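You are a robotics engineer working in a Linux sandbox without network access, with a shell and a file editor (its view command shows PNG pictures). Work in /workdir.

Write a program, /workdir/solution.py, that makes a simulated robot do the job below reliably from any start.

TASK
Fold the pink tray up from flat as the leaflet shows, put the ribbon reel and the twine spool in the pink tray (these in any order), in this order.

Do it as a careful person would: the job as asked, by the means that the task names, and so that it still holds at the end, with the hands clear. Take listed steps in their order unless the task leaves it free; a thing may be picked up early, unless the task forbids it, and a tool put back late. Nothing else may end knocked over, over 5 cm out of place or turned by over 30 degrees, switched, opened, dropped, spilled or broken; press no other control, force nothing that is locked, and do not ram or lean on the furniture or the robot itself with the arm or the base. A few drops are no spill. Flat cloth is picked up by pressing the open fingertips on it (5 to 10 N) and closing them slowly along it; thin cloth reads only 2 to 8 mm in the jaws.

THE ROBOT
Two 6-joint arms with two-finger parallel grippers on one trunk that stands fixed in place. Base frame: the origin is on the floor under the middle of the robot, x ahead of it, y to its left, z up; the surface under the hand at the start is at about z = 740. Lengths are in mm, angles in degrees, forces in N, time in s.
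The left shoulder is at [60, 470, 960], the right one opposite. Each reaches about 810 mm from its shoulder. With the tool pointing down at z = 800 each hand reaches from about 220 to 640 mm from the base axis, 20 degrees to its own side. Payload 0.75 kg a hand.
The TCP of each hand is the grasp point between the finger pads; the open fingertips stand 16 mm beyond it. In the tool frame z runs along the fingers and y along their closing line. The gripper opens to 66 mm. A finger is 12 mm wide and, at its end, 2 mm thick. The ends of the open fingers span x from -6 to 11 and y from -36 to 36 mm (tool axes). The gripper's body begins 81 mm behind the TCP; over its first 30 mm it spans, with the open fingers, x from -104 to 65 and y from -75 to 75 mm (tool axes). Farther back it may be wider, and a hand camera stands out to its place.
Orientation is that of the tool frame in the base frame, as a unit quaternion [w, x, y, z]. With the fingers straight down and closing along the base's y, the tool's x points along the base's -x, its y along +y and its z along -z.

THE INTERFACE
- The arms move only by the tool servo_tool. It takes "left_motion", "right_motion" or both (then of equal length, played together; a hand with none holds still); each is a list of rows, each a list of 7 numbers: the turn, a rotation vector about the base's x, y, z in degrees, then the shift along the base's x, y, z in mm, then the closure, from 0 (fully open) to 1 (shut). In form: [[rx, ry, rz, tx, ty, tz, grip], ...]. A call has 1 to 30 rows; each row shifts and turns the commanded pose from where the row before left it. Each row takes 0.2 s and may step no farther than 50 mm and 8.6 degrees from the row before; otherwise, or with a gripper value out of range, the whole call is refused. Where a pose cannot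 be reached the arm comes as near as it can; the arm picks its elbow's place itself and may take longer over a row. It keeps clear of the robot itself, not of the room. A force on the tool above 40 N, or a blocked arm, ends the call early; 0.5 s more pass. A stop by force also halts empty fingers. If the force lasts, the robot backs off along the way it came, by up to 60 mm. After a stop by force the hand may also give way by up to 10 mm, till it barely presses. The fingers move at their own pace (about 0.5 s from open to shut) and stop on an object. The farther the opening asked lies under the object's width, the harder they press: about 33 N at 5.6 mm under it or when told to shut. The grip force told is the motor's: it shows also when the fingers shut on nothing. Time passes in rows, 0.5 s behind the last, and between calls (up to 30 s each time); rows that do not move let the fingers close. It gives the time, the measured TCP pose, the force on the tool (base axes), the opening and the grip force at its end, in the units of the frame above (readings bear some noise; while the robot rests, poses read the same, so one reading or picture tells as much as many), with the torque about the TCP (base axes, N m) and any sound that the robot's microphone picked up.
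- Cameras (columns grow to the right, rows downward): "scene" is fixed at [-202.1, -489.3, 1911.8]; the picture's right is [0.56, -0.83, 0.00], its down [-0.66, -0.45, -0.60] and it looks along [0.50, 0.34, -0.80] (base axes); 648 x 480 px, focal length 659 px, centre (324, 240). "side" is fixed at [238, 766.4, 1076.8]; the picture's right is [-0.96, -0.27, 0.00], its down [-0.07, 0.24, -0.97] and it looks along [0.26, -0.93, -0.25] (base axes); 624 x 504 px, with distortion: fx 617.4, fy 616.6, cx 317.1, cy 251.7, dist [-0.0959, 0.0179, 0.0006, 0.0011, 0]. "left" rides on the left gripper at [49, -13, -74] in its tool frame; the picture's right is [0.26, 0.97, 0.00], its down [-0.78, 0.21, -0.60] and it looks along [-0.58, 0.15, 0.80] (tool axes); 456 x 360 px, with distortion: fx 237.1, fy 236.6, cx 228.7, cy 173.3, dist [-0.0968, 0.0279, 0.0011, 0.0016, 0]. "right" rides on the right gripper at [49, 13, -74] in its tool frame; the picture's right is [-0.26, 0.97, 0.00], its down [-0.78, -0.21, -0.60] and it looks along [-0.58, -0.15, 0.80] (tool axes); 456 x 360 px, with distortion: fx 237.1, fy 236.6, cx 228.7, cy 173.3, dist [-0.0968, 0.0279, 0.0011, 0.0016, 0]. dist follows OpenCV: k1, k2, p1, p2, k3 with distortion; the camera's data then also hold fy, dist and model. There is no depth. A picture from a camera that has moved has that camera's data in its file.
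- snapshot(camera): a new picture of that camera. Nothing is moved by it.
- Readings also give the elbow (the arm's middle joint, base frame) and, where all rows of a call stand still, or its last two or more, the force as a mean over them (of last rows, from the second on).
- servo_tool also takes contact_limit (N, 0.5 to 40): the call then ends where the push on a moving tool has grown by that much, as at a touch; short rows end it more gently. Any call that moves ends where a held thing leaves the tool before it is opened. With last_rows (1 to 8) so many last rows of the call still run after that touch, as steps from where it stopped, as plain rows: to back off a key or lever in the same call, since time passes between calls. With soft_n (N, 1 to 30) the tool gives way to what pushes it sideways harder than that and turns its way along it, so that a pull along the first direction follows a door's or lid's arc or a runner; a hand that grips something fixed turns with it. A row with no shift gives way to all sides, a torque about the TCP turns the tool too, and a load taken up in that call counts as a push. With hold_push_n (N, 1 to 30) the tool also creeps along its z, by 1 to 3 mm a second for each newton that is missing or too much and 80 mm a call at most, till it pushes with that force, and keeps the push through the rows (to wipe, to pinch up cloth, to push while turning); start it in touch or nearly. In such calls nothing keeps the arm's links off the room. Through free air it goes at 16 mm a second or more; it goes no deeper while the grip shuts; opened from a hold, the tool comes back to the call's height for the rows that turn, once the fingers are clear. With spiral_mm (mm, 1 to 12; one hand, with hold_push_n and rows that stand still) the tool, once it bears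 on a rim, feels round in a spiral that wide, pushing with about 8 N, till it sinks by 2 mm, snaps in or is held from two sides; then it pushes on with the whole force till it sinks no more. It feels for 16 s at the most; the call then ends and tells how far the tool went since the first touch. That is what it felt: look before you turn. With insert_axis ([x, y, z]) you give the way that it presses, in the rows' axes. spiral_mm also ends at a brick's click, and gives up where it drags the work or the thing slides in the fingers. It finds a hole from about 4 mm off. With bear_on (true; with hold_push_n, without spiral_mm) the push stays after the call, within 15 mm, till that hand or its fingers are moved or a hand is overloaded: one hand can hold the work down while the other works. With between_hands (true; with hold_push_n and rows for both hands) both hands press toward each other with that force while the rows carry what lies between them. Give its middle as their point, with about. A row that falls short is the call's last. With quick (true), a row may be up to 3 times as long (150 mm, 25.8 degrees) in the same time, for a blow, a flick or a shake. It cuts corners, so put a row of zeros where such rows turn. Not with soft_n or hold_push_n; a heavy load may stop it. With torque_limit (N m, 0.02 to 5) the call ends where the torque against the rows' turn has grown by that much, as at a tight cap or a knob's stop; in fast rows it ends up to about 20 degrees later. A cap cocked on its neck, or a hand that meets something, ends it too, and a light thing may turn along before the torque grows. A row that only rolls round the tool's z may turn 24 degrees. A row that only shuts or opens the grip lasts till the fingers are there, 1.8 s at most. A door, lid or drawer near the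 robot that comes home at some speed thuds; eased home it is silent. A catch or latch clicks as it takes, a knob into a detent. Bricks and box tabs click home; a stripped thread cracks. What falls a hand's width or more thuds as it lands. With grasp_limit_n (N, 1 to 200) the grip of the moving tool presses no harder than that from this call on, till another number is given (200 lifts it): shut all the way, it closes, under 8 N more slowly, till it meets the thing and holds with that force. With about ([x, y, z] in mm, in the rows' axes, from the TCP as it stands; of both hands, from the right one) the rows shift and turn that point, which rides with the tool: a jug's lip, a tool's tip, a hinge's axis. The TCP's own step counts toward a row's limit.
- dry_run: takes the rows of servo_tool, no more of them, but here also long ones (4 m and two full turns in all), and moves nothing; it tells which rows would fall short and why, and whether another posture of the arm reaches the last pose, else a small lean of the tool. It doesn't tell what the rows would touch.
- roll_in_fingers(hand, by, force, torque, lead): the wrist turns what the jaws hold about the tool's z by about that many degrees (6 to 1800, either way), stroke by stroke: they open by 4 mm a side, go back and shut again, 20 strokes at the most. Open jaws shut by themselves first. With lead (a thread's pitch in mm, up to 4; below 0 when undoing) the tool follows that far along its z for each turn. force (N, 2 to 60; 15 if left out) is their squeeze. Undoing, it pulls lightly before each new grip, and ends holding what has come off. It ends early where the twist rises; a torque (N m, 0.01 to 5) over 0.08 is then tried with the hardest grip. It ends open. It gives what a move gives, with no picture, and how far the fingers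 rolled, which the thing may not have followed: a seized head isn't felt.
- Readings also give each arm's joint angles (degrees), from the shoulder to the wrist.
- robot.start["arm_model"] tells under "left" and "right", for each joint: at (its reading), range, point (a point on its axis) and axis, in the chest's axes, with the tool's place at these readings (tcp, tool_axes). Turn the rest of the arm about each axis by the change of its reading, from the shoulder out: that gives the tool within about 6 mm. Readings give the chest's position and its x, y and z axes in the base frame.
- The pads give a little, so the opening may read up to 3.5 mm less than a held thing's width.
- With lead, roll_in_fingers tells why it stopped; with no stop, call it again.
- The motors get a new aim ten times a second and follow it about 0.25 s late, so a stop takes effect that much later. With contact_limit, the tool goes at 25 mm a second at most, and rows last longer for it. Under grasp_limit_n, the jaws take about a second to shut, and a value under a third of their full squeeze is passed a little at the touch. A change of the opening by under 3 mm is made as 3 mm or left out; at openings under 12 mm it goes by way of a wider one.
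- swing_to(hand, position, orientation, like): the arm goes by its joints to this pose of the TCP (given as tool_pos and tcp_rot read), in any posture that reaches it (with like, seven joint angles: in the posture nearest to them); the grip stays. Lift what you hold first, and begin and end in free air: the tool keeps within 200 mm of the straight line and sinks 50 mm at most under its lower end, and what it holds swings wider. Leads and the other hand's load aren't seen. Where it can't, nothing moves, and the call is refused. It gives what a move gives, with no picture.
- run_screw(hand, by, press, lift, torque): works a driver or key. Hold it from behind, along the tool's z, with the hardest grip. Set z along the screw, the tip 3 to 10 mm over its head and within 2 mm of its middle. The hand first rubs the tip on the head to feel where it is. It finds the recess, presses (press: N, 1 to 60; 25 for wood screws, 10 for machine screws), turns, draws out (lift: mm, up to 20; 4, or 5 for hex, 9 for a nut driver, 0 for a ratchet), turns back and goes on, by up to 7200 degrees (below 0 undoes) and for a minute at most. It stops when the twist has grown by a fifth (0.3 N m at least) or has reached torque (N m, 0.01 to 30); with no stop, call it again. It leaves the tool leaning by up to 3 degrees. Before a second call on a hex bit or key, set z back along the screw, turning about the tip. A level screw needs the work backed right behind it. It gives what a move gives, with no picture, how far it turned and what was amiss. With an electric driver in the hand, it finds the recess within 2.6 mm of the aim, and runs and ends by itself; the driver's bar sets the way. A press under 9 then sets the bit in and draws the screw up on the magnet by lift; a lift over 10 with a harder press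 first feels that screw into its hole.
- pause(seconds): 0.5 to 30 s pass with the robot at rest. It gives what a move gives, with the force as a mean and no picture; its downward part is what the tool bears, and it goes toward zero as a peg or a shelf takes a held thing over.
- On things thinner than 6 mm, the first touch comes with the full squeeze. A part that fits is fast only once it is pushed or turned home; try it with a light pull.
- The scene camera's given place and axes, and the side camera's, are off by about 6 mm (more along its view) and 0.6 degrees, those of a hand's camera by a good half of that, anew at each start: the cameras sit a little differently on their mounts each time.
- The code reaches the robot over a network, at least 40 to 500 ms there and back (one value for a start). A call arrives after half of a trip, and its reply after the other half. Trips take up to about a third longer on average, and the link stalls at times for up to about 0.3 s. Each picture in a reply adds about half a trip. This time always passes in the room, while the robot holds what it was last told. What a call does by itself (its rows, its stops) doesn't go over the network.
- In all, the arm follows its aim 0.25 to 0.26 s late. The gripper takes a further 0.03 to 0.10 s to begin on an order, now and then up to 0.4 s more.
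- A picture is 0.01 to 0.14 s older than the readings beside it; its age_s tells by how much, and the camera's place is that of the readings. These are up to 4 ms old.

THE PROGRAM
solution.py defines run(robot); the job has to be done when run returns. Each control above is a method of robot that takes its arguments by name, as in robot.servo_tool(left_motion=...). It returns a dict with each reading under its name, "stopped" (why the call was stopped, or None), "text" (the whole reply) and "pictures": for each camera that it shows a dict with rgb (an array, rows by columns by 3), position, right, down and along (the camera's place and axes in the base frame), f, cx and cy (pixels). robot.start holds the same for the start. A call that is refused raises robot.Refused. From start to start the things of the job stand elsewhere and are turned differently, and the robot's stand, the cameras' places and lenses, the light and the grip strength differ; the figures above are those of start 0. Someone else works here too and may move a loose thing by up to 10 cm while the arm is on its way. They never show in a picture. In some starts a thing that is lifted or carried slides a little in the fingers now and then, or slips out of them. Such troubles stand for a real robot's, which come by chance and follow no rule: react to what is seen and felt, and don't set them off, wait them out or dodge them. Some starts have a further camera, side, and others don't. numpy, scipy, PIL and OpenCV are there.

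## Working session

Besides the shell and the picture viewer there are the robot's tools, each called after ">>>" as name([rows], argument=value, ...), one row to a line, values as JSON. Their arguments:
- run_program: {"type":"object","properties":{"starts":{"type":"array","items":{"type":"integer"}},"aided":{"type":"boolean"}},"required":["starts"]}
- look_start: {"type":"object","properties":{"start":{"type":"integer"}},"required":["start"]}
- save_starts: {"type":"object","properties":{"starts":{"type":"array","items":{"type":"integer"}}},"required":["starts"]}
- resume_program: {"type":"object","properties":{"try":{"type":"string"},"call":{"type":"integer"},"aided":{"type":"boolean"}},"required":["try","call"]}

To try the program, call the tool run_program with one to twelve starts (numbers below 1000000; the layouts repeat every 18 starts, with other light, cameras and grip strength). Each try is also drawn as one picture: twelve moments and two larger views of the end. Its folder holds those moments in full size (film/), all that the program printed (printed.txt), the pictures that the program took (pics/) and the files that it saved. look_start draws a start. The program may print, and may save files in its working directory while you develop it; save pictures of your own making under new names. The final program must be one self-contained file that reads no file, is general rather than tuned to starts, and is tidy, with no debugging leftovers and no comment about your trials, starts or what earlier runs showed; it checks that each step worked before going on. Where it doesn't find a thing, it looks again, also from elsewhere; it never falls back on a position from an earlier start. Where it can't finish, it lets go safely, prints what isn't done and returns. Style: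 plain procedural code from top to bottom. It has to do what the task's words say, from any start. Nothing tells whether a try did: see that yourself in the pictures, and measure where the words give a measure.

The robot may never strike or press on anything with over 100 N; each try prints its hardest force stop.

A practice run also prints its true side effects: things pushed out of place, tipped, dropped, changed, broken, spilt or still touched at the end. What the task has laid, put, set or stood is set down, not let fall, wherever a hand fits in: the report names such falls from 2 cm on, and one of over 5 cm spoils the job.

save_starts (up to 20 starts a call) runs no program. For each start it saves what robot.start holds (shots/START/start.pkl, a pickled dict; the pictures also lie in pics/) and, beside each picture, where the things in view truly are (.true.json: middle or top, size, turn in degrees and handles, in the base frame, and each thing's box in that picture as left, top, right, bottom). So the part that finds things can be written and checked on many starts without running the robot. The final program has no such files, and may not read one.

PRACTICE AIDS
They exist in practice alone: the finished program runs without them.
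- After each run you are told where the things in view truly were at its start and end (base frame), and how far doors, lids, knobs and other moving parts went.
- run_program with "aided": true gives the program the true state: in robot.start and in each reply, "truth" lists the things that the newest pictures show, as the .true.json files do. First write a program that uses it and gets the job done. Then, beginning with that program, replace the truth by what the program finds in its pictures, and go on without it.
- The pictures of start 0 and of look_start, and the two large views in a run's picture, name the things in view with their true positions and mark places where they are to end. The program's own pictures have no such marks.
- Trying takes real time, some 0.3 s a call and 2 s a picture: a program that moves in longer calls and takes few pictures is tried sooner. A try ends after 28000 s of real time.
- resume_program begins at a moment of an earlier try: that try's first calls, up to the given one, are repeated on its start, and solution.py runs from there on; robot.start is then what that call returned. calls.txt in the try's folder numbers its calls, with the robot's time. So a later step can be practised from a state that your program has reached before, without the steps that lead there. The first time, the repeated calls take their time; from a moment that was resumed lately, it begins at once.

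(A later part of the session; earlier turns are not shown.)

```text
truly, at the end (base frame, mm): pink tray middle [356.0, -6.0, 741.0], turned -90.0 degrees; ribbon reel middle [356.0, 31.0, 753.0], turned -77.0 degrees; pink tray inside top [360.0, -6.0, 743.0], turned -90.0 degrees; twine spool middle [357.0, -47.0, 758.0], turned 85.0 degrees; pink tray right wall top middle [357.0, -111.0, 800.0], turned to 89.8 degrees (shut 90.0, open 0.0); pink tray left wall top middle [355.0, 99.0, 799.0], turned to 90.6 degrees (shut 90.0, open 0.0); pink tray right outer wall middle [357.0, -114.0, 771.0], turned to 89.5 degrees (shut 90.0, open 0.0); pink tray right back ear middle [393.0, -111.0, 769.0], turned to 89.6 degrees (shut 90.0, open 0.0); pink tray right inner wall middle [357.0, -107.0, 771.0], turned to 89.5 degrees (shut 90.0, open 0.0); pink tray left outer wall middle [355.0, 103.0, 771.0], turned to 89.5 degrees (shut 90.0, open 0.0); pink tray left back ear middle [392.0, 99.0, 769.0], turned to 89.6 degrees (shut 90.0, open 0.0); pink tray right front ear middle [320.0, -111.0, 769.0], turned to 89.6 degrees (shut 90.0, open 0.0); pink tray left inner wall middle [355.0, 95.0, 771.0], turned to 88.7 degrees (shut 90.0, open 0.0); pink tray left front ear middle [318.0, 99.0, 769.0], turned to 89.6 degrees (shut 90.0, open 0.0); foam sticker f middle [540.0, -573.0, 754.0], turned -90.0 degrees; card tray leaflet middle [660.0, -119.0, 873.0], turned -99.0 degrees
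truly, parts that move: pink tray right inner wall turns from 90 (shut) to 0 (open) degrees: 0 at the start, 0 to 112 on the way, 89.5 at the end; pink tray right wall top turns from 90 (shut) to 0 (open) degrees: 0 at the start, -0.3 to 99.7 on the way, 89.8 at the end; pink tray left outer wall turns from 90 (shut) to 0 (open) degrees: -0 at the start, -0 to 90.5 on the way, 89.5 at the end; pink tray left wall top turns from 90 (shut) to 0 (open) degrees: 0 at the start, -0.3 to 99.7 on the way, 90.6 at the end; pink tray right outer wall turns from 90 (shut) to 0 (open) degrees: -0 at the start, -0 to 90.5 on the way, 89.5 at the end; pink tray right front ear turns from 90 (shut) to 0 (open) degrees: 0 at the start, -55.9 to 146.8 on the way, 89.6 at the end; pink tray left front ear turns from 90 (shut) to 0 (open) degrees: -0 at the start, -55.9 to 149 on the way, 89.6 at the end; pink tray left inner wall turns from 90 (shut) to 0 (open) degrees: 0 at the start, 0 to 111.4 on the way, 88.7 at the end
Trying to find the blank: the tray did not slide into place
The tray is folded, and the ribbon reel and the twine spool are in it.

start 238: the program ran to its end; ended at 854 s after 457 calls; force stops 0; side effects: none; picture: runs/070_start238/film.png
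truly, at the start (base frame, mm): pink tray middle [318.0, -91.0, 741.0], turned -68.0 degrees; ribbon reel middle [405.0, 260.0, 750.0], turned -64.0 degrees; pink tray inside top [322.0, -90.0, 743.0], turned -68.0 degrees; twine spool middle [386.0, -366.0, 755.0], turned 95.0 degrees; pink tray left back ear middle [355.0, 69.0, 741.0], turned to 0.0 degrees (shut 90.0, open 0.0); pink tray left outer wall middle [267.0, 36.0, 741.0], turned to 0.0 degrees (shut 90.0, open 0.0); pink tray left wall top middle [255.0, 66.0, 741.0], turned to 0.0 degrees (shut 90.0, open 0.0); pink tray left inner wall middle [243.0, 96.0, 741.0], turned to 0.0 degrees (shut 90.0, open 0.0); pink tray back wall middle [407.0, -56.0, 741.0], turned to 0.0 degrees (shut 90.0, open 0.0); pink tray right inner wall middle [393.0, -279.0, 741.0], turned to 0.0 degrees (shut 90.0, open 0.0); pink tray right wall top middle [381.0, -249.0, 741.0], turned to 0.0 degrees (shut 90.0, open 0.0); pink tray right outer wall middle [369.0, -219.0, 741.0], turned to 0.0 degrees (shut 90.0, open 0.0); pink tray right front ear middle [281.0, -252.0, 741.0], turned to 0.0 degrees (shut 90.0, open 0.0); pink tray right back ear middle [456.0, -181.0, 741.0], turned to 0.0 degrees (shut 90.0, open 0.0); pink tray left front ear middle [180.0, -2.0, 741.0], turned to 0.0 degrees (shut 90.0, open 0.0); pink tray front wall middle [229.0, -127.0, 741.0], turned to 0.0 degrees (shut 90.0, open 0.0)
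truly, at the end (base frame, mm): pink tray middle [351.0, -15.0, 741.0], turned -91.0 degrees; ribbon reel middle [351.0, 25.0, 753.0], turned -64.0 degrees; pink tray inside top [355.0, -15.0, 743.0], turned -91.0 degrees; twine spool middle [348.0, -56.0, 758.0], turned 95.0 degrees; pink tray right wall top middle [349.0, -120.0, 799.0], turned to 90.8 degrees (shut 90.0, open 0.0); pink tray left wall top middle [353.0, 90.0, 800.0], turned to 89.7 degrees (shut 90.0, open 0.0); pink tray right outer wall middle [349.0, -124.0, 771.0], turned to 89.5 degrees (shut 90.0, open 0.0); pink tray right back ear middle [385.0, -121.0, 769.0], turned to 89.6 degrees (shut 90.0, open 0.0); pink tray right inner wall middle [349.0, -117.0, 771.0], turned to 88.5 degrees (shut 90.0, open 0.0); pink tray right front ear middle [312.0, -120.0, 770.0], turned to 89.6 degrees (shut 90.0, open 0.0); pink tray left outer wall middle [353.0, 93.0, 771.0], turned to 89.5 degrees (shut 90.0, open 0.0); pink tray left back ear middle [389.0, 89.0, 769.0], turned to 89.6 degrees (shut 90.0, open 0.0); pink tray left inner wall middle [353.0, 86.0, 771.0], turned to 89.6 degrees (shut 90.0, open 0.0); pink tray left front ear middle [316.0, 91.0, 770.0], turned to 89.6 degrees (shut 90.0, open 0.0); foam sticker f middle [490.0, -573.0, 754.0], turned -90.0 degrees; foam sticker p middle [568.0, -573.0, 754.0], turned -90.0 degrees
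truly, parts that move: pink tray left back ear turns from 90 (shut) to 0 (open) degrees: 0 at the start, -47.2 to 152.3 on the way, 89.6 at the end; pink tray left outer wall turns from 90 (shut) to 0 (open) degrees: 0 at the start, 0 to 90.5 on the way, 89.5 at the end; pink tray left wall top turns from 90 (shut) to 0 (open) degrees: 0 at the start, -0.2 to 99.8 on the way, 89.7 at the end; pink tray left inner wall turns from 90 (shut) to 0 (open) degrees: 0 at the start, 0 to 110.3 on the way, 89.6 at the end; pink tray back wall turns from 90 (shut) to 0 (open) degrees: 0 at the start, 0 to 151.5 on the way, 90.6 at the end; pink tray right inner wall turns from 90 (shut) to 0 (open) degrees: 0 at the start, 0 to 111.2 on the way, 88.5 at the end; pink tray right wall top turns from 90 (shut) to 0 (open) degrees: 0 at the start, 0 to 99.8 on the way, 90.8 at the end; pink tray right outer wall turns from 90 (shut) to 0 (open) degrees: 0 at the start, 0 to 90.5 on the way, 89.5 at the end
The tray is folded, and the ribbon reel and the twine spool are in it.

start 239: the program ran to its end; ended at 862 s after 456 calls; force stops 0; side effects: none; picture: runs/070_start239/film.png
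truly, at the start (base frame, mm): pink tray middle [410.0, -66.0, 741.0], turned -125.0 degrees; ribbon reel middle [476.0, 237.0, 750.0], turned -100.0 degrees; pink tray inside top [413.0, -69.0, 743.0], turned -125.0 degrees; twine spool middle [511.0, -417.0, 755.0], turned 107.0 degrees; pink tray right outer wall middle [332.0, -179.0, 741.0], turned to 0.0 degrees (shut 90.0, open 0.0); pink tray right wall top middle [313.0, -206.0, 741.0], turned to 0.0 degrees (shut 90.0, open 0.0); pink tray right back ear middle [411.0, -231.0, 741.0], turned to 0.0 degrees (shut 90.0, open 0.0); pink tray right inner wall middle [295.0, -232.0, 741.0], turned to 0.0 degrees (shut 90.0, open 0.0); pink tray right front ear middle [256.0, -123.0, 741.0], turned to 0.0 degrees (shut 90.0, open 0.0); pink tray back wall middle [489.0, -121.0, 741.0], turned to 0.0 degrees (shut 90.0, open 0.0); pink tray front wall middle [331.0, -12.0, 741.0], turned to 0.0 degrees (shut 90.0, open 0.0); pink tray left front ear middle [409.0, 98.0, 741.0], turned to 0.0 degrees (shut 90.0, open 0.0); pink tray left outer wall middle [488.0, 47.0, 741.0], turned to 0.0 degrees (shut 90.0, open 0.0); pink tray left back ear middle [564.0, -9.0, 741.0], turned to 0.0 degrees (shut 90.0, open 0.0); pink tray left wall top middle [507.0, 73.0, 741.0], turned to 0.0 degrees (shut 90.0, open 0.0); pink tray left inner wall middle [525.0, 100.0, 741.0], turned to 0.0 degrees (shut 90.0, open 0.0)
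truly, at the end (base frame, mm): pink tray middle [347.0, -13.0, 741.0], turned -90.0 degrees; ribbon reel middle [348.0, 29.0, 753.0], turned -100.0 degrees; pink tray inside top [351.0, -13.0, 743.0], turned -90.0 degrees; twine spool middle [347.0, -56.0, 758.0], turned 107.0 degrees; pink tray right wall top middle [346.0, -118.0, 799.0], turned to 91.1 degrees (shut 90.0, open 0.0); pink tray left wall top middle [348.0, 92.0, 799.0], turned to 90.5 degrees (shut 90.0, open 0.0); pink tray right outer wall middle [346.0, -121.0, 771.0], turned to 89.5 degrees (shut 90.0, open 0.0); pink tray right back ear middle [383.0, -118.0, 769.0], turned to 89.6 degrees (shut 90.0, open 0.0); pink tray right inner wall middle [346.0, -114.0, 771.0], turned to 88.2 degrees (shut 90.0, open 0.0); pink tray right front ear middle [310.0, -118.0, 769.0], turned to 89.6 degrees (shut 90.0, open 0.0); pink tray left outer wall middle [348.0, 96.0, 771.0], turned to 89.5 degrees (shut 90.0, open 0.0); pink tray left back ear middle [384.0, 92.0, 769.0], turned to 89.6 degrees (shut 90.0, open 0.0); pink tray left inner wall middle [348.0, 89.0, 771.0], turned to 88.8 degrees (shut 90.0, open 0.0); pink tray left front ear middle [311.0, 93.0, 769.0], turned to 89.6 degrees (shut 90.0, open 0.0); foam sticker f middle [590.0, -573.0, 754.0], turned -90.0 degrees; pink tray back wall middle [413.0, -13.0, 771.0], turned to 90.6 degrees (shut 90.0, open 0.0)
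truly, parts that move: pink tray right outer wall turns from 90 (shut) to 0 (open) degrees: 0 at the start, 0 to 90.5 on the way, 89.5 at the end; pink tray right wall top turns from 90 (shut) to 0 (open) degrees: 0 at the start, 0 to 99.7 on the way, 91.1 at the end; pink tray right back ear turns from 90 (shut) to 0 (open) degrees: 0 at the start, -47.1 to 149.8 on the way, 89.6 at the end; pink tray right inner wall turns from 90 (shut) to 0 (open) degrees: 0 at the start, 0 to 99.6 on the way, 88.2 at the end; pink tray right front ear turns from 90 (shut) to 0 (open) degrees: 0 at the start, -53.5 to 148.8 on the way, 89.6 at the end; pink tray back wall turns from 90 (shut) to 0 (open) degrees: 0 at the start, 0 to 151.5 on the way, 90.6 at the end; pink tray front wall turns from 90 (shut) to 0 (open) degrees: 0 at the start, 0 to 153.3 on the way, 90.1 at the end; pink tray left front ear turns from 90 (shut) to 0 (open) degrees: 0 at the start, -53.5 to 148.9 on the way, 89.6 at the end
The tray is folded, and the ribbon reel and the twine spool are in it.

start 240: the program ran to its end; ended at 871 s after 446 calls; force stops 0; side effects: none; picture: runs/070_start240/film.png
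truly, at the start (base frame, mm): pink tray middle [375.0, -11.0, 741.0], turned -115.0 degrees; ribbon reel middle [388.0, 372.0, 750.0], turned -108.0 degrees; pink tray inside top [379.0, -12.0, 743.0], turned -115.0 degrees; twine spool middle [420.0, -331.0, 755.0], turned 90.0 degrees; pink tray right back ear middle [404.0, -172.0, 741.0], turned to 0.0 degrees (shut 90.0, open 0.0); pink tray right outer wall middle [317.0, -135.0, 741.0], turned to 0.0 degrees (shut 90.0, open 0.0); pink tray right wall top middle [303.0, -165.0, 741.0], turned to 0.0 degrees (shut 90.0, open 0.0); pink tray right inner wall middle [290.0, -194.0, 741.0], turned to 0.0 degrees (shut 90.0, open 0.0); pink tray left front ear middle [346.0, 151.0, 741.0], turned to 0.0 degrees (shut 90.0, open 0.0); pink tray back wall middle [462.0, -51.0, 741.0], turned to 0.0 degrees (shut 90.0, open 0.0); pink tray right front ear middle [233.0, -93.0, 741.0], turned to 0.0 degrees (shut 90.0, open 0.0); pink tray front wall middle [288.0, 30.0, 741.0], turned to 0.0 degrees (shut 90.0, open 0.0); pink tray left outer wall middle [433.0, 114.0, 741.0], turned to 0.0 degrees (shut 90.0, open 0.0); pink tray left wall top middle [446.0, 143.0, 741.0], turned to 0.0 degrees (shut 90.0, open 0.0); pink tray left inner wall middle [460.0, 172.0, 741.0], turned to 0.0 degrees (shut 90.0, open 0.0); pink tray left back ear middle [517.0, 72.0, 741.0], turned to 0.0 degrees (shut 90.0, open 0.0)
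truly, at the end (base frame, mm): pink tray middle [352.0, -9.0, 741.0], turned -90.0 degrees; ribbon reel middle [354.0, 31.0, 753.0], turned -108.0 degrees; pink tray inside top [356.0, -9.0, 743.0], turned -90.0 degrees; twine spool middle [355.0, -50.0, 758.0], turned 90.0 degrees; foam sticker f middle [490.0, -473.0, 754.0], turned -90.0 degrees; pink tray right wall top middle [352.0, -114.0, 799.0], turned to 92.4 degrees (shut 90.0, open 0.0); pink tray left wall top middle [352.0, 96.0, 799.0], turned to 90.5 degrees (shut 90.0, open 0.0); pink tray right outer wall middle [352.0, -117.0, 771.0], turned to 89.5 degrees (shut 90.0, open 0.0); pink tray right back ear middle [389.0, -114.0, 769.0], turned to 89.6 degrees (shut 90.0, open 0.0); pink tray right inner wall middle [352.0, -110.0, 771.0], turned to 86.9 degrees (shut 90.0, open 0.0); foam sticker p middle [568.0, -473.0, 754.0], turned -90.0 degrees; pink tray right front ear middle [316.0, -114.0, 769.0], turned to 89.6 degrees (shut 90.0, open 0.0); red foam heart middle [487.0, -539.0, 754.0], turned -90.0 degrees; pink tray left outer wall middle [352.0, 100.0, 771.0], turned to 89.5 degrees (shut 90.0, open 0.0); pink tray left back ear middle [389.0, 96.0, 769.0], turned to 89.6 degrees (shut 90.0, open 0.0); pink tray left inner wall middle [352.0, 93.0, 771.0], turned to 88.8 degrees (shut 90.0, open 0.0)
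truly, parts that move: pink tray right back ear turns from 90 (shut) to 0 (open) degrees: 0 at the start, -48.3 to 150.1 on the way, 89.6 at the end; pink tray right outer wall turns from 90 (shut) to 0 (open) degrees: 0 at the start, 0 to 90.5 on the way, 89.5 at the end; pink tray right wall top turns from 90 (shut) to 0 (open) degrees: 0 at the start, -0.3 to 99.7 on the way, 92.4 at the end; pink tray right inner wall turns from 90 (shut) to 0 (open) degrees: 0 at the start, 0 to 101.7 on the way, 86.9 at the end; pink tray left front ear turns from 90 (shut) to 0 (open) degrees: 0 at the start, -54.5 to 151.2 on the way, 89.6 at the end; pink tray back wall turns from 90 (shut) to 0 (open) degrees: 0 at the start, 0 to 151.8 on the way, 90.6 at the end; pink tray right front ear turns from 90 (shut) to 0 (open) degrees: 0 at the start, -54.5 to 149.5 on the way, 89.6 at the end; pink tray front wall turns from 90 (shut) to 0 (open) degrees: 0 at the start, 0 to 153.6 on the way, 90.3 at the end
The tray is folded, and the ribbon reel and the twine spool are in it.

start 241: the program ran to its end; ended at 908 s after 463 calls; force stops 0; side effects: none; picture: runs/070_start241/film.png
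truly, at the start (base frame, mm): pink tray middle [421.0, -36.0, 741.0], turned -113.0 degrees; ribbon reel middle [538.0, 351.0, 750.0], turned -59.0 degrees; pink tray inside top [425.0, -38.0, 743.0], turned -113.0 degrees; twine spool middle [472.0, -345.0, 755.0], turned 74.0 degrees; pink tray left front ear middle [387.0, 124.0, 741.0], turned to 0.0 degrees (shut 90.0, open 0.0); pink tray front wall middle [333.0, 1.0, 741.0], turned to 0.0 degrees (shut 90.0, open 0.0); pink tray left outer wall middle [475.0, 90.0, 741.0], turned to 0.0 degrees (shut 90.0, open 0.0); pink tray left wall top middle [487.0, 120.0, 741.0], turned to 0.0 degrees (shut 90.0, open 0.0); pink tray right wall top middle [355.0, -193.0, 741.0], turned to 0.0 degrees (shut 90.0, open 0.0); pink tray right outer wall middle [367.0, -163.0, 741.0], turned to 0.0 degrees (shut 90.0, open 0.0); pink tray right inner wall middle [342.0, -222.0, 741.0], turned to 0.0 degrees (shut 90.0, open 0.0); pink tray right front ear middle [282.0, -124.0, 741.0], turned to 0.0 degrees (shut 90.0, open 0.0); pink tray left inner wall middle [500.0, 149.0, 741.0], turned to 0.0 degrees (shut 90.0, open 0.0); pink tray right back ear middle [455.0, -197.0, 741.0], turned to 0.0 degrees (shut 90.0, open 0.0); pink tray left back ear middle [560.0, 51.0, 741.0], turned to 0.0 degrees (shut 90.0, open 0.0); pink tray back wall middle [509.0, -74.0, 741.0], turned to 0.0 degrees (shut 90.0, open 0.0)
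truly, at the end (base frame, mm): pink tray middle [351.0, -3.0, 741.0], turned -90.0 degrees; ribbon reel middle [351.0, 38.0, 753.0], turned -60.0 degrees; pink tray inside top [355.0, -3.0, 743.0], turned -90.0 degrees; twine spool middle [352.0, -47.0, 758.0], turned 74.0 degrees; pink tray right wall top middle [351.0, -109.0, 799.0], turned to 91.0 degrees (shut 90.0, open 0.0); pink tray left wall top middle [351.0, 102.0, 799.0], turned to 92.9 degrees (shut 90.0, open 0.0); pink tray right outer wall middle [351.0, -112.0, 771.0], turned to 89.5 degrees (shut 90.0, open 0.0); pink tray right back ear middle [387.0, -109.0, 769.0], turned to 89.6 degrees (shut 90.0, open 0.0); pink tray right inner wall middle [351.0, -105.0, 771.0], turned to 88.3 degrees (shut 90.0, open 0.0); pink tray left outer wall middle [351.0, 105.0, 771.0], turned to 89.5 degrees (shut 90.0, open 0.0); pink tray left back ear middle [388.0, 102.0, 769.0], turned to 89.6 degrees (shut 90.0, open 0.0); pink tray right front ear middle [315.0, -108.0, 769.0], turned to 89.6 degrees (shut 90.0, open 0.0); pink tray left inner wall middle [351.0, 98.0, 771.0], turned to 86.4 degrees (shut 90.0, open 0.0); pink tray left front ear middle [315.0, 102.0, 769.0], turned to 89.6 degrees (shut 90.0, open 0.0); foam sticker f middle [590.0, -523.0, 754.0], turned -90.0 degrees; pink tray back wall middle [417.0, -4.0, 771.0], turned to 90.6 degrees (shut 90.0, open 0.0)
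truly, parts that move: pink tray left front ear turns from 90 (shut) to 0 (open) degrees: 0 at the start, -56.9 to 149.5 on the way, 89.6 at the end; pink tray front wall turns from 90 (shut) to 0 (open) degrees: 0 at the start, 0 to 154.3 on the way, 90.6 at the end; pink tray left outer wall turns from 90 (shut) to 0 (open) degrees: 0 at the start, 0 to 90.5 on the way, 89.5 at the end; pink tray left wall top turns from 90 (shut) to 0 (open) degrees: 0 at the start, -0.2 to 99.4 on the way, 92.9 at the end; pink tray right wall top turns from 90 (shut) to 0 (open) degrees: 0 at the start, 0 to 99.5 on the way, 91 at the end; pink tray right outer wall turns from 90 (shut) to 0 (open) degrees: 0 at the start, 0 to 90.5 on the way, 89.5 at the end; pink tray right inner wall turns from 90 (shut) to 0 (open) degrees: 0 at the start, 0 to 111.9 on the way, 88.3 at the end; pink tray right front ear turns from 90 (shut) to 0 (open) degrees: 0 at the start, -56.9 to 147.3 on the way, 89.6 at the end
The tray is folded, and the ribbon reel and the twine spool are in it.

start 242: the program ran to its end; ended at 1020 s after 463 calls; force stops 0; side effects: none; picture: runs/070_start242/film.png
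truly, at the start (base frame, mm): pink tray middle [429.0, -105.0, 741.0], turned -60.0 degrees; ribbon reel middle [548.0, 306.0, 750.0], turned -75.0 degrees; pink tray inside top [432.0, -103.0, 743.0], turned -60.0 degrees; twine spool middle [587.0, -405.0, 755.0], turned 121.0 degrees; pink tray left inner wall middle [329.0, 70.0, 741.0], turned to 0.0 degrees (shut 90.0, open 0.0); pink tray left wall top middle [344.0, 42.0, 741.0], turned to 0.0 degrees (shut 90.0, open 0.0); pink tray right front ear middle [414.0, -269.0, 741.0], turned to 0.0 degrees (shut 90.0, open 0.0); pink tray left outer wall middle [360.0, 14.0, 741.0], turned to 0.0 degrees (shut 90.0, open 0.0); pink tray front wall middle [346.0, -153.0, 741.0], turned to 0.0 degrees (shut 90.0, open 0.0); pink tray left front ear middle [280.0, -35.0, 741.0], turned to 0.0 degrees (shut 90.0, open 0.0); pink tray left back ear middle [444.0, 59.0, 741.0], turned to 0.0 degrees (shut 90.0, open 0.0); pink tray right outer wall middle [497.0, -225.0, 741.0], turned to 0.0 degrees (shut 90.0, open 0.0); pink tray right wall top middle [513.0, -253.0, 741.0], turned to 0.0 degrees (shut 90.0, open 0.0); pink tray right inner wall middle [529.0, -280.0, 741.0], turned to 0.0 degrees (shut 90.0, open 0.0); pink tray back wall middle [512.0, -58.0, 741.0], turned to 0.0 degrees (shut 90.0, open 0.0); pink tray right back ear middle [577.0, -175.0, 741.0], turned to 0.0 degrees (shut 90.0, open 0.0)
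truly, at the end (base frame, mm): pink tray middle [355.0, -13.0, 741.0], turned -91.0 degrees; ribbon reel middle [355.0, 28.0, 753.0], turned -75.0 degrees; pink tray inside top [359.0, -13.0, 743.0], turned -91.0 degrees; twine spool middle [354.0, -55.0, 758.0], turned 122.0 degrees; pink tray right wall top middle [354.0, -118.0, 799.0], turned to 90.5 degrees (shut 90.0, open 0.0); pink tray left wall top middle [356.0, 92.0, 799.0], turned to 90.6 degrees (shut 90.0, open 0.0); pink tray right outer wall middle [354.0, -122.0, 771.0], turned to 89.5 degrees (shut 90.0, open 0.0); pink tray right back ear middle [391.0, -119.0, 769.0], turned to 89.6 degrees (shut 90.0, open 0.0); pink tray right inner wall middle [354.0, -115.0, 771.0], turned to 88.8 degrees (shut 90.0, open 0.0); pink tray right front ear middle [318.0, -118.0, 769.0], turned to 89.6 degrees (shut 90.0, open 0.0); pink tray left outer wall middle [356.0, 95.0, 771.0], turned to 89.5 degrees (shut 90.0, open 0.0); pink tray left back ear middle [393.0, 92.0, 769.0], turned to 89.6 degrees (shut 90.0, open 0.0); pink tray left inner wall middle [356.0, 88.0, 771.0], turned to 88.7 degrees (shut 90.0, open 0.0); pink tray left front ear middle [320.0, 92.0, 769.0], turned to 89.6 degrees (shut 90.0, open 0.0); pink tray back wall middle [421.0, -14.0, 771.0], turned to 90.6 degrees (shut 90.0, open 0.0); foam sticker f middle [640.0, -573.0, 754.0], turned -90.0 degrees
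truly, parts that move: pink tray left inner wall turns from 90 (shut) to 0 (open) degrees: 0 at the start, 0 to 111.2 on the way, 88.7 at the end; pink tray left wall top turns from 90 (shut) to 0 (open) degrees: 0 at the start, -0.2 to 99.9 on the way, 90.6 at the end; pink tray right front ear turns from 90 (shut) to 0 (open) degrees: 0 at the start, -59.3 to 144.2 on the way, 89.6 at the end; pink tray left outer wall turns from 90 (shut) to 0 (open) degrees: 0 at the start, 0 to 90.5 on the way, 89.5 at the end; pink tray front wall turns from 90 (shut) to 0 (open) degrees: 0 at the start, -0.1 to 155 on the way, 90.2 at the end; pink tray left front ear turns from 90 (shut) to 0 (open) degrees: 0 at the start, -59.3 to 151.1 on the way, 89.6 at the end; pink tray left back ear turns from 90 (shut) to 0 (open) degrees: 0 at the start, -50.7 to 151.5 on the way, 89.6 at the end; pink tray right outer wall turns from 90 (shut) to 0 (open) degrees: 0 at the start, 0 to 90.5 on the way, 89.5 at the end
The tray is folded, and the ribbon reel and the twine spool are in it.

start 243: the program ran to its end; ended at 1274 s after 723 calls; force stops 1, the hardest at 40 N; side effects: none; picture: runs/070_start243/film.png
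truly, at the start (base frame, mm): pink tray middle [352.0, 71.0, 741.0], turned -97.0 degrees; ribbon reel middle [463.0, 372.0, 750.0], turned -128.0 degrees; pink tray inside top [356.0, 71.0, 743.0], turned -97.0 degrees; twine spool middle [458.0, -329.0, 755.0], turned 75.0 degrees; pink tray left outer wall middle [370.0, 207.0, 741.0], turned to 0.0 degrees (shut 90.0, open 0.0); pink tray left wall top middle [374.0, 240.0, 741.0], turned to 0.0 degrees (shut 90.0, open 0.0); pink tray left inner wall middle [378.0, 271.0, 741.0], turned to 0.0 degrees (shut 90.0, open 0.0); pink tray right wall top middle [330.0, -97.0, 741.0], turned to 0.0 degrees (shut 90.0, open 0.0); pink tray right inner wall middle [326.0, -129.0, 741.0], turned to 0.0 degrees (shut 90.0, open 0.0); pink tray left front ear middle [276.0, 217.0, 741.0], turned to 0.0 degrees (shut 90.0, open 0.0); pink tray left back ear middle [463.0, 192.0, 741.0], turned to 0.0 degrees (shut 90.0, open 0.0); pink tray right outer wall middle [334.0, -65.0, 741.0], turned to 0.0 degrees (shut 90.0, open 0.0); pink tray right back ear middle [428.0, -75.0, 741.0], turned to 0.0 degrees (shut 90.0, open 0.0); pink tray right front ear middle [241.0, -50.0, 741.0], turned to 0.0 degrees (shut 90.0, open 0.0); pink tray front wall middle [257.0, 83.0, 741.0], turned to 0.0 degrees (shut 90.0, open 0.0); pink tray back wall middle [447.0, 59.0, 741.0], turned to 0.0 degrees (shut 90.0, open 0.0)
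truly, at the end (base frame, mm): pink tray middle [346.0, -11.0, 741.0], turned -90.0 degrees; ribbon reel middle [463.0, 372.0, 750.0], turned -128.0 degrees; pink tray inside top [350.0, -11.0, 743.0], turned -90.0 degrees; twine spool middle [458.0, -329.0, 755.0], turned 75.0 degrees; pink tray right inner wall middle [345.0, -188.0, 781.0], turned to 3.8 degrees (shut 90.0, open 0.0); pink tray right wall top middle [345.0, -178.0, 751.0], turned to 61.6 degrees (shut 90.0, open 0.0); foam sticker f middle [540.0, -473.0, 754.0], turned -90.0 degrees; pink tray right back ear middle [383.0, -119.0, 770.0], turned to 84.6 degrees (shut 90.0, open 0.0); pink tray left wall top middle [347.0, 95.0, 800.0], turned to 89.8 degrees (shut 90.0, open 0.0); pink tray right outer wall middle [345.0, -148.0, 744.0], turned to 5.7 degrees (shut 90.0, open 0.0); pink tray right front ear middle [304.0, -129.0, 770.0], turned to 62.8 degrees (shut 90.0, open 0.0); pink tray left outer wall middle [347.0, 98.0, 771.0], turned to 89.5 degrees (shut 90.0, open 0.0); pink tray left back ear middle [384.0, 94.0, 770.0], turned to 89.6 degrees (shut 90.0, open 0.0); pink tray left inner wall middle [347.0, 91.0, 771.0], turned to 89.5 degrees (shut 90.0, open 0.0); pink tray left front ear middle [309.0, 95.0, 770.0], turned to 89.6 degrees (shut 90.0, open 0.0); red foam heart middle [537.0, -539.0, 754.0], turned -90.0 degrees
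truly, parts that move: pink tray left outer wall turns from 90 (shut) to 0 (open) degrees: 0 at the start, -0.1 to 90.5 on the way, 89.5 at the end; pink tray left wall top turns from 90 (shut) to 0 (open) degrees: 0 at the start, -0.1 to 99.7 on the way, 89.8 at the end; pink tray left inner wall turns from 90 (shut) to 0 (open) degrees: 0 at the start, 0 to 111.1 on the way, 89.5 at the end; pink tray right wall top turns from 90 (shut) to 0 (open) degrees: 0 at the start, -0.1 to 115.7 on the way, 61.6 at the end; pink tray right inner wall turns from 90 (shut) to 0 (open) degrees: 0 at the start, -0.1 to 15.4 on the way, 3.8 at the end; pink tray left front ear turns from 90 (shut) to 0 (open) degrees: 0 at the start, -58.6 to 151.4 on the way, 89.6 at the end; pink tray left back ear turns from 90 (shut) to 0 (open) degrees: 0 at the start, -47.9 to 152.5 on the way, 89.6 at the end; pink tray right outer wall turns from 90 (shut) to 0 (open) degrees: 0 at the start, 0 to 19.3 on the way, 5.7 at the end
Trying to fold the left end: the end sprang open
Trying to fold the left end: the end sprang open
Trying to fold the left end: the tabs did not click
Trying to fold the right end: the flap resists
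Trying to fold the right end: the end sprang open
Trying to fold the right end: the flap resists
Trying to fold the right end: stopped in row 15 (left hand): the force on the tool passed its limit at 40 N (the readings are from after the stop); the commanded pose is now the measured one
Not done: fold the right end; put the ribbon reel in the tray; put the twine spool in the tray; see the ribbon reel still in the tray
```

```bash
cd /workdir; ls runs | tail -5; ls runs/070* | head -40; wc -l solution.py; cmp solution.py dev/main.py && echo same
```

```text
070_start239
070_start240
070_start241
070_start242
070_start243
runs/070_start232:
calls.txt
film
film.png
pics
printed.txt
solution.py

runs/070_start233:
calls.txt
film
film.png
pics
printed.txt
solution.py

runs/070_start234:
calls.txt
film
film.png
pics
printed.txt
solution.py

runs/070_start235:
calls.txt
film
film.png
pics
printed.txt
solution.py

runs/070_start236:
calls.txt
film
film.png
pics
printed.txt
solution.py

1278 solution.py
same
```

```bash
cd /workdir; cat dev/p/d_fold.py
```

```text
# ---------------------------------------------------------------- looking at the tray and moving it

# Looks at the tray: the fingertips' place (v, u, z) and the hand's aim.
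FROM_END = ((0, 160, 140), (90, 0, -10))
FROM_ABOVE = ((-18, 160, 190), (90, 0, -10))
FROM_FRONT = ((-40, 180, 90), (180, 0, 10))
HIGH_FRONT = ((-40, 180, 135), (180, 0, 10))

# Where the tray is to lie (x, y) while a side wall or an end is folded.
WALL_PLACES = {FAR: (335, -20), NEAR: (385, -20)}
END_PLACE = (350, -10)

ASIDE = np.array([-12, 0, 0])
ENDWARD = np.array([0, 1, 0])
NEARLY = dict(zip(POSE, (8, 8, 2, 0.5, 0.5, 3)))


def angles(low, high, *names):
    return [dict.fromkeys(names, angle) for angle in range(low, high + 1, 4)]


def measure(view, tray, choices):
    """Fit the tray's place and some hinges. Each of the choices lists the angles that a part of it may have.
    Gives the tray and how well it fits."""
    names = [name for shapes in choices for name in shapes[0]]
    for _ in range(2):
        for shapes in choices:
            tray = {**tray, **max(shapes, key=lambda shape: cover(view, {**tray, **shape})
                                  - sum(abs(angle - world.tray[name]) for name, angle in shape.items()))}
        tray, _, match = fit_tray(view, {**tray, 'z': TABLE, 'pitch': 0, 'roll': 0},
                                  {**NEARLY, **dict.fromkeys(HINGES, 4), **dict.fromkeys(names, 12)}, (16, 10, 6, 4, 3))
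    tray.update({name: trace_ear(view, tray, name) for name in names if name[0] == 'ear'})
    return {**world.tray, **{name: tray[name] for name in ('x', 'y', 'yaw', *names)}}, overlap(view, tray) + match / 10


def look(hand, post, *choices):
    """Note the tray's place and the angles of the chosen hinges; where it isn't made out, look from higher up."""
    for rise in (0, 45, 90):
        set_gap(hand, FULL_GAP)
        swing(hand, np.add(post[0], (0, 0, rise)), aim(*post[1]))
        view = take_view(hand)
        tray, quality = measure(view, world.tray, choices)
        for guess in (world.tray, tray):
            if quality < 0.99:
                anew = measure(view, search_tray(view, guess), choices)
                tray, quality = max((tray, quality), anew, key=lambda fit: fit[1])
        if quality > 0.93:
            world.tray = tray
            return
    raise Trouble('the tray was not made out')


def drag_tray(x, y):
    """Slide the tray to that place and square to the robot, with both hands pressing on its end flaps,
    or on its floor once an end is raised."""
    flat = all(world.tray['outer', hand] < 5 for hand in HANDS)
    spots = {hand: np.clip(above(hand, 385, SIDE[hand] * 150, 3), (0, 130, 3), (30, 200, 3))
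             if flat else np.array([0, 48, 3]) for hand in HANDS}
    for hand in HANDS:
        set_gap(hand, 0)
        swing(hand, spots[hand] + (0, 0, 130), square_aim(hand, 100, 0, 20) if flat else aim(270, 0, 15))
    move_both({hand: [{'at': spots[hand] + (0, 0, 12)}] for hand in HANDS})
    move_both({hand: [{'at': spots[hand]}, {'push': (0, 0, -11)}] for hand in HANDS}, step=5)
    start, goal = pose_of(world.tray), np.array([x, y, TABLE, 0, 0, 0])
    ways = {}
    for hand in HANDS:
        spot = [*spots[hand] * (1, SIDE[hand], 1), 1]
        path = [above(hand, *(pose_matrix(pose) @ spot)[:2], 3) for pose in np.linspace(start, goal, 7)]
        pull = (path[-1] - path[0]) * 7 / max(np.linalg.norm(path[-1] - path[0]), 8)
        ways[hand] = [{'at': point, 'push': pull - (0, 0, 11)} for point in path]
    move_both(ways, step=10)
    world.tray.update(zip(POSE, goal))
    move_both({hand: [{'push': NO_PUSH}, {'by': (0, 0, 110)}, {'at': (0, 260, 190), 'gap': FULL_GAP}]
               for hand in HANDS})


def bring_tray(x, y, slack):
    """Drag the tray till it is seen to lie within so much of that place, square to the robot."""
    for _ in range(4):
        look('right', FROM_END)
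        if np.all(abs(pose_of(world.tray)[[0, 1, 5]] - (x, y, 0)) < slack * np.array([1, 1.25, 0.4])):
            stand_off('right')
            return
        drag_tray(x, y)
    raise Trouble('the tray did not slide into place')


def hold(hand, v, u, lean, force):
    """Press the tray's floor to the table with a hand's shut fingers."""
    set_gap(hand, 0)
    swing(hand, (v, u, 140), aim(270, 0, lean))
    steer(hand, -1)
    move(hand, [{'at': (v, u, 12)}])
    move(hand, [{'at': (v, u, 3)}, {'push': (0, 0, -force)}], step=5)


def stand_off(hand):
    """Lift a hand out of the tray and take it to its own side."""
    steer(hand)
    move(hand, [{'push': NO_PUSH}, {'by': (0, 0, 110)}, {'at': (0, 260, 190)}])


# ---------------------------------------------------------------- the side walls

def spokes(out, angle):
    """The directions along and across a flap that lay toward out and is raised by that angle."""
    up = np.array([0, 0, 1])
    return out * cos(angle) + up * sin(angle), up * cos(angle) - out * sin(angle)


def bending(angle, rest):
    """A crease's moment, as the degrees of pure springing that would give as much: it yields from 13 degrees on."""
    return min(angle - rest, 0.44 * angle + 7.3)


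def nudge(hand, pivot, out, length, tilt, rest, top, spring):
    """Press a fingertip against a low flap's edge, carry that up by friction, and let it spring back."""
    height, press = length * sin(rest), 7.5

    def edge(angle):
        along, across = spokes(out, angle)
        return pivot + length * along - HALF_CARD * across - min(height, 12) * spokes(out, 90 - tilt)[0]

    first, down = edge(rest), np.array([0, 0, -4.0 * (height < 12)])
    move(hand, [{'at': first + 6 * out + (0, 0, 8)}])
    way = [{'at': first + 4 * out + (0, 0, 3)}, {'at': first + 4 * out}, {'push': down},
           {'at': first + 2 * out, 'push': down - 2 * out}, {'at': first - out, 'push': down - 4 * out},
           {'push': down - press * out}, {'push': 1.7 * down - press * out}, {}, {'push': -press * out}]
    for angle in np.linspace(rest, top, min(int((top - rest) / 1.5), 26) + 1)[1:]:
        along, across = spokes(out, angle)
        way.append({'at': edge(angle), 'push': spring * bending(angle, rest) / length * across - press * along})
    work(hand, way)
    work(hand, [{'push': NO_PUSH}, {'by': 2 * along}, {'by': (3 + top / 4) * along}])


def prise(hand, pivot, out, length, tilt, rest, top, spring):
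    """Raise a flap that lies too low to get under. A flat one is first lifted by a hair, which lets the
    fingertip reach below its edge."""
    steer(hand, 4, out)
    if rest < 4:
        rest = 0
        nudge(hand, pivot, out, length, tilt, rest, 6.5, spring)
    nudge(hand, pivot, out, length, tilt, rest, top, spring)
    move(hand, [{'by': (0, 0, 50)}])


def wall_aim(side, angle):
    """The aim of the hand that pushes a side wall which stands at that angle."""
    return aim(90, side * np.interp(angle, (40, 130), (11, 30)), np.interp(angle, (30, 90), (0, 20)))


def sweep_wall(hand, side, u, top, seconds):
    """Push a side wall round to that angle with the outer fingertip, and keep it there so long."""
    out, rest = np.array([side, 0, 0]), world.tray['wall', side]
    pivot = np.array([side * WALL_HINGE, u, HALF_CARD])

    def pushing(angle, moment):
        along, across = spokes(out, angle)
        pointing = wall_aim(side, angle)[1] * (1, 0, 1)
        tip = pivot + WALL_HEIGHT * along - HALF_CARD * across + 12 * (unit(pointing) if angle < 74 else -along)
        press = np.interp(angle, (rest, rest + 5), (2, 5)) * np.interp(angle, (40, 70), (1, 0))
        return {'at': tip, 'aim': wall_aim(side, angle),
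                'push': 4.5 * moment / np.interp(angle, (70, 90), (58, 46.5)) * across - press * along}

    way = [pushing(angle, bending(angle, rest)) for angle in np.linspace(rest, top, int((top - rest) / 3) + 2)]
    swing(hand, way[0]['at'] - 25 * out + (0, 0, 90), way[0]['aim'])
    steer(hand, 4, out)
    move(hand, [{'at': way[0]['at'] + 10 * out + (0, 0, 30)}, {'at': way[0]['at'] + 8 * out}])
    work(hand, way)
    call(world.robot.pause, seconds=seconds)
    work(hand, [pushing(angle, max(angle - 90, 0)) for angle in np.arange(top - 6, 71, -6)])
    move(hand, [{'by': (0, 0, 70)}])


def wall_shapes(side, *ends):
    """The shapes of a side wall, and of its ears at those ends."""
    return angles(-4, 120, ('wall', side)), angles(-60, 100, *(('ear', side, end) for end in ends))


def fold_wall(side):
    """Fold a side wall well past upright, so that it springs back to about upright."""
    hand, name, out = 'right', ('wall', side), np.array([side, 0, 0])
    bring_tray(*WALL_PLACES[side], 8)
    u = 92 if side == FAR else 40 + world.tray['y']
    hold('left', -25 * side, 40 - u, 25, 19)
    for _ in range(7):
        look(hand, FROM_ABOVE if world.tray[name] > 45 else FROM_END, *wall_shapes(side, *HANDS))
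        rest = max(world.tray[name], 0)
        if rest > 82:
            stand_off(hand)
            stand_off('left')
            return
        if rest > 11:
            sweep_wall(hand, side, u, 150, 30)
            world.tray[name] = 88
        else:
            swing(hand, (side * 100, u, 90), wall_aim(side, 0))
            prise(hand, np.array([side * WALL_HINGE, u, HALF_CARD]), out, WALL_HEIGHT, 11, rest, rest + 44, 4.5)
    raise Trouble('a side wall did not stay up')


def fold_ear(hand, side):
    """Take an ear between the fingers, fold it well past square, and keep it there a while."""
    name, out = ('ear', side, hand), np.array([side, 0, 0])
    along, across = spokes(out, world.tray['wall', side])
    pivot = np.array([side * WALL_HINGE, EAR_HINGE, HALF_CARD]) + 37 * along

    def forking(angle):
        ear = np.array([0, cos(angle), 0]) + sin(angle) * across
        camera = min(180 - side * (90 - angle), 285)
        return {'at': pivot + 46 * ear, 'aim': aim(camera, *(8 * np.interp(angle, (90, 150), (0, 1)) * -ear[:2]))}

    rest = world.tray[name]
    set_gap(hand, 46)
    swing(hand, forking(rest)['at'] + (0, 0, 90), forking(rest)['aim'])
    move(hand, [forking(rest)])
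    move(hand, [{**forking(max(rest, 0)), 'gap': 20}])
    set_gap(hand, 10)
    move(hand, [forking(angle) for angle in np.linspace(max(rest, 0), 156, 27)[1:]])
    call(world.robot.pause, seconds=12)
    move(hand, [forking(angle) for angle in np.linspace(156, 86, 11)[1:]])
    set_gap(hand, 25)
    move(hand, [{'by': (0, 0, 80)}])
    world.tray[name] = 82


def fold_ears(hand):
    """Fold in both ears of a hand's end, while the other hand holds the tray."""
    bring_tray(*END_PLACE, 15)
    hold(OTHER[hand], 0, 62, 12, 14)
    for _ in range(5):
        look(hand, FROM_ABOVE, *wall_shapes(FAR, hand), *wall_shapes(NEAR, hand))
        sides = [side for side in (FAR, NEAR) if world.tray['ear', side, hand] < 72]
        if not sides:
            stand_off(hand)
            stand_off(OTHER[hand])
            return
        fold_ear(hand, sides[0])
    raise Trouble('an ear did not stay in')


# ---------------------------------------------------------------- the ends

def on_flap(outer, bend, reach):
    """The point on the outside of an end flap's inner wall, so far from its top strip, with the outer wall
    at that angle and the inner wall bent so much further."""
    along, across = spokes(ENDWARD, outer + bend)
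    return (np.array([0, OUTER_HINGE, HALF_CARD]) + (TOP_HINGE - OUTER_HINGE) * spokes(ENDWARD, outer)[0]
            + (INNER_HINGE - TOP_HINGE) * spokes(ENDWARD, outer + min(0.75 * bend, 90))[0]
            + reach * along - HALF_CARD * across)


def end_aim(tilt):
    return aim(180, np.interp(tilt, (-20, 13), (-12, 0)), tilt)


def flap_shapes(hand):
    return [{('outer', hand): outer, ('top', hand): bend / 2, ('inner', hand): bend / 2}
            for outer in range(0, 91, 5) for bend in range(0, 181, 12)]


def flap(hand):
    """The angle of an end flap's outer wall, and how much further its inner wall is bent."""
    return world.tray['outer', hand], world.tray['top', hand] + world.tray['inner', hand]


def lifting(outer, bend):
    """The waypoint of the inner fingertip that pushes under an open end flap."""
    tilt = np.interp(outer, (30, 92), (40, 20))
    if outer + bend > 110 - tilt:
        tip = on_flap(outer, bend, 33)
    else:
        tip = on_flap(outer, bend, 57) - 24 * spokes(ENDWARD, 110 - tilt)[0]
    gap = np.interp(outer, (45, 85), (0, 59))
    return {'at': np.maximum(tip, (0, 0, 5.5)) + ASIDE, 'aim': end_aim(tilt), 'gap': gap}


def wrapping(outer, bend):
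    """The waypoint of the inner fingertip that bends the inner wall so far, while the outer finger backs the outer
    wall. As the crease stiffens, the fingertip slides toward the wall's edge."""
    tip = on_flap(90, bend, np.interp(bend, (66, 120), (33, 47))) + (0, 0, np.interp(bend, (150, 170), (0, 2)))
    tilt = np.interp(bend, (58, 90, 150), (20, 13, -20))
    gap = (110.5 - tip[1]) * cos(tilt) + np.radians(max(-tilt, 0)) * (61 - tip[2]) - 1 if bend > 90 else 59
    push = (np.interp(bend, (60, 132, 164), (0, 2, 7)) * spokes(ENDWARD, 90 + bend)[1]
            - np.interp(bend, (84, 96, 120, 144), (0, 3, 3, 0)) * ENDWARD)
    hinge, back = np.array([0, OUTER_HINGE, HALF_CARD]), turn([outer - 90, 0, 0])
    return {'at': hinge + back @ (tip - hinge) + ASIDE, 'aim': end_aim(tilt + 90 - outer), 'gap': gap,
            'push': back @ push}


def roll_end(hand):
    """Stand the outer wall up, wrap the inner wall over the ears and down, and end with both between the fingers.
    A flap that is hooked over already is stood up between the fingers."""
    outer, bend = flap(hand)
    if outer > 40 and outer + bend > 100:
        raising = ([wrapping(outer, bent) for bent in (48, 60, 72, 84, 96)]
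                   + [wrapping(raised, 96) for raised in np.linspace(outer, 93, 8)])
    else:
        raising = ([lifting(*shape) for shape in np.linspace((outer, bend), (92, max(bend, 58)), 25)]
                   + [wrapping(90, bent) for bent in (72, 84, 96)])
    first = raising[0]
    set_gap(hand, first['gap'])
    swing(hand, first['at'] + (0, 25, 90), first['aim'])
    steer(hand, 4, -ENDWARD)
    move(hand, [{'at': first['at'] + (0, 25, 20)}, {'at': first['at'] + (0, 20, 0)}])
    work(hand, raising[:-9], 8)
    for waypoint in raising[-9:] + [wrapping(90, bent) for bent in (108, 120, 132, 144, 156, 164, 172, 180)]:
        persist(work, hand, [waypoint], 7)


def latch_end(hand):
    """Pinch the double wall flat, then drag the inner wall down with a fingertip till the tabs click home."""
    for force in (8, 11):
        if not world.clicks:
            persist(set_gap, hand, 0)
            persist(set_gap, hand, world.reply[hand + '_finger_gap'] + 5)
            for down in (0, force, 3):
                persist(work, hand, [{'push': (0, force, -down)}])
    persist(work, hand, [{'push': NO_PUSH}])
    persist(set_gap, hand, 38)
    persist(move, hand, [{'by': (0, -25, 70)}])


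def press_end(hand):
    """Press the end's top strip down level."""
    set_gap(hand, 0)
    swing(hand, (0, 103, 110), aim(90))
    move(hand, [{'at': (0, 103, 72)}])
    move(hand, [{'at': (0, 103, 61)}, {'push': (0, 0, -22)}], 5)
    move(hand, [{'push': NO_PUSH}, {'by': (0, 0, 50)}])


def stand_walls(hand):
    """Push the side walls nearly upright. They lean out once their ears are in, and the ears then stand in the flap's
    way; a wall that leans in catches the flap's side."""
    for top in (90, 92, 95):
        look(hand, FROM_ABOVE, angles(60, 100, ('wall', FAR)), angles(60, 100, ('wall', NEAR)))
        sides = [side for side in (FAR, NEAR) if world.tray['wall', side] < 86]
        if not sides:
            return
        for side in sides:
            sweep_wall(hand, side, 50, top, 3)


def raise_flap(hand):
    """Prise an end flap up till a fingertip fits under it."""
    for _ in range(4):
        raised = on_flap(*flap(hand), 57)[2] > 40 or flap(hand)[0] > 30
        look(hand, HIGH_FRONT if raised else FROM_FRONT, flap_shapes(hand))
        height = on_flap(*flap(hand), 57)[2]
        if height > 13 or flap(hand)[0] > 30:
            return
        swing(hand, (-12, 205, 100), aim(180, 0, 20))
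        prise(hand, (0, 170, HALF_CARD) + ASIDE, ENDWARD, 60.1, 20, np.degrees(max(height, 0) / 60), 72, 1.5)
    raise Trouble('an end flap did not come up')


def end_stands(hand):
    """Whether an end is seen to stand by itself. With its inner wall not down, it springs half open."""
    look(hand, HIGH_FRONT, flap_shapes(hand))
    stands = flap(hand)[0] > 65
    if stands:
        world.tray.update({(part, hand): 90 for part in ('outer', 'top', 'inner')})
        look(hand, FROM_ABOVE)
    stand_off(hand)
    return stands


def fold_end(hand):
    """Roll an end flap over the ears and lock its tabs in the floor."""
    stood = end_stands(hand)
    if not (stood and world.clicks):
        world.clicks = 0
        bring_tray(*END_PLACE, 15)
        hold(OTHER[hand], 25, 50, 15, 14)
        stand_walls(hand)
        if not stood:
            raise_flap(hand)
        roll_end(hand)
        latch_end(hand)
        world.tray.update({(part, hand): 90 for part in ('outer', 'top', 'inner')})
        stand_off(hand)
        stand_off(OTHER[hand])
        if not end_stands(hand):
            raise Trouble('the end sprang open')
    press_end(hand)
    stand_off(hand)
    if not (world.clicks or stood):
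        raise Trouble('the tabs did not click')
```

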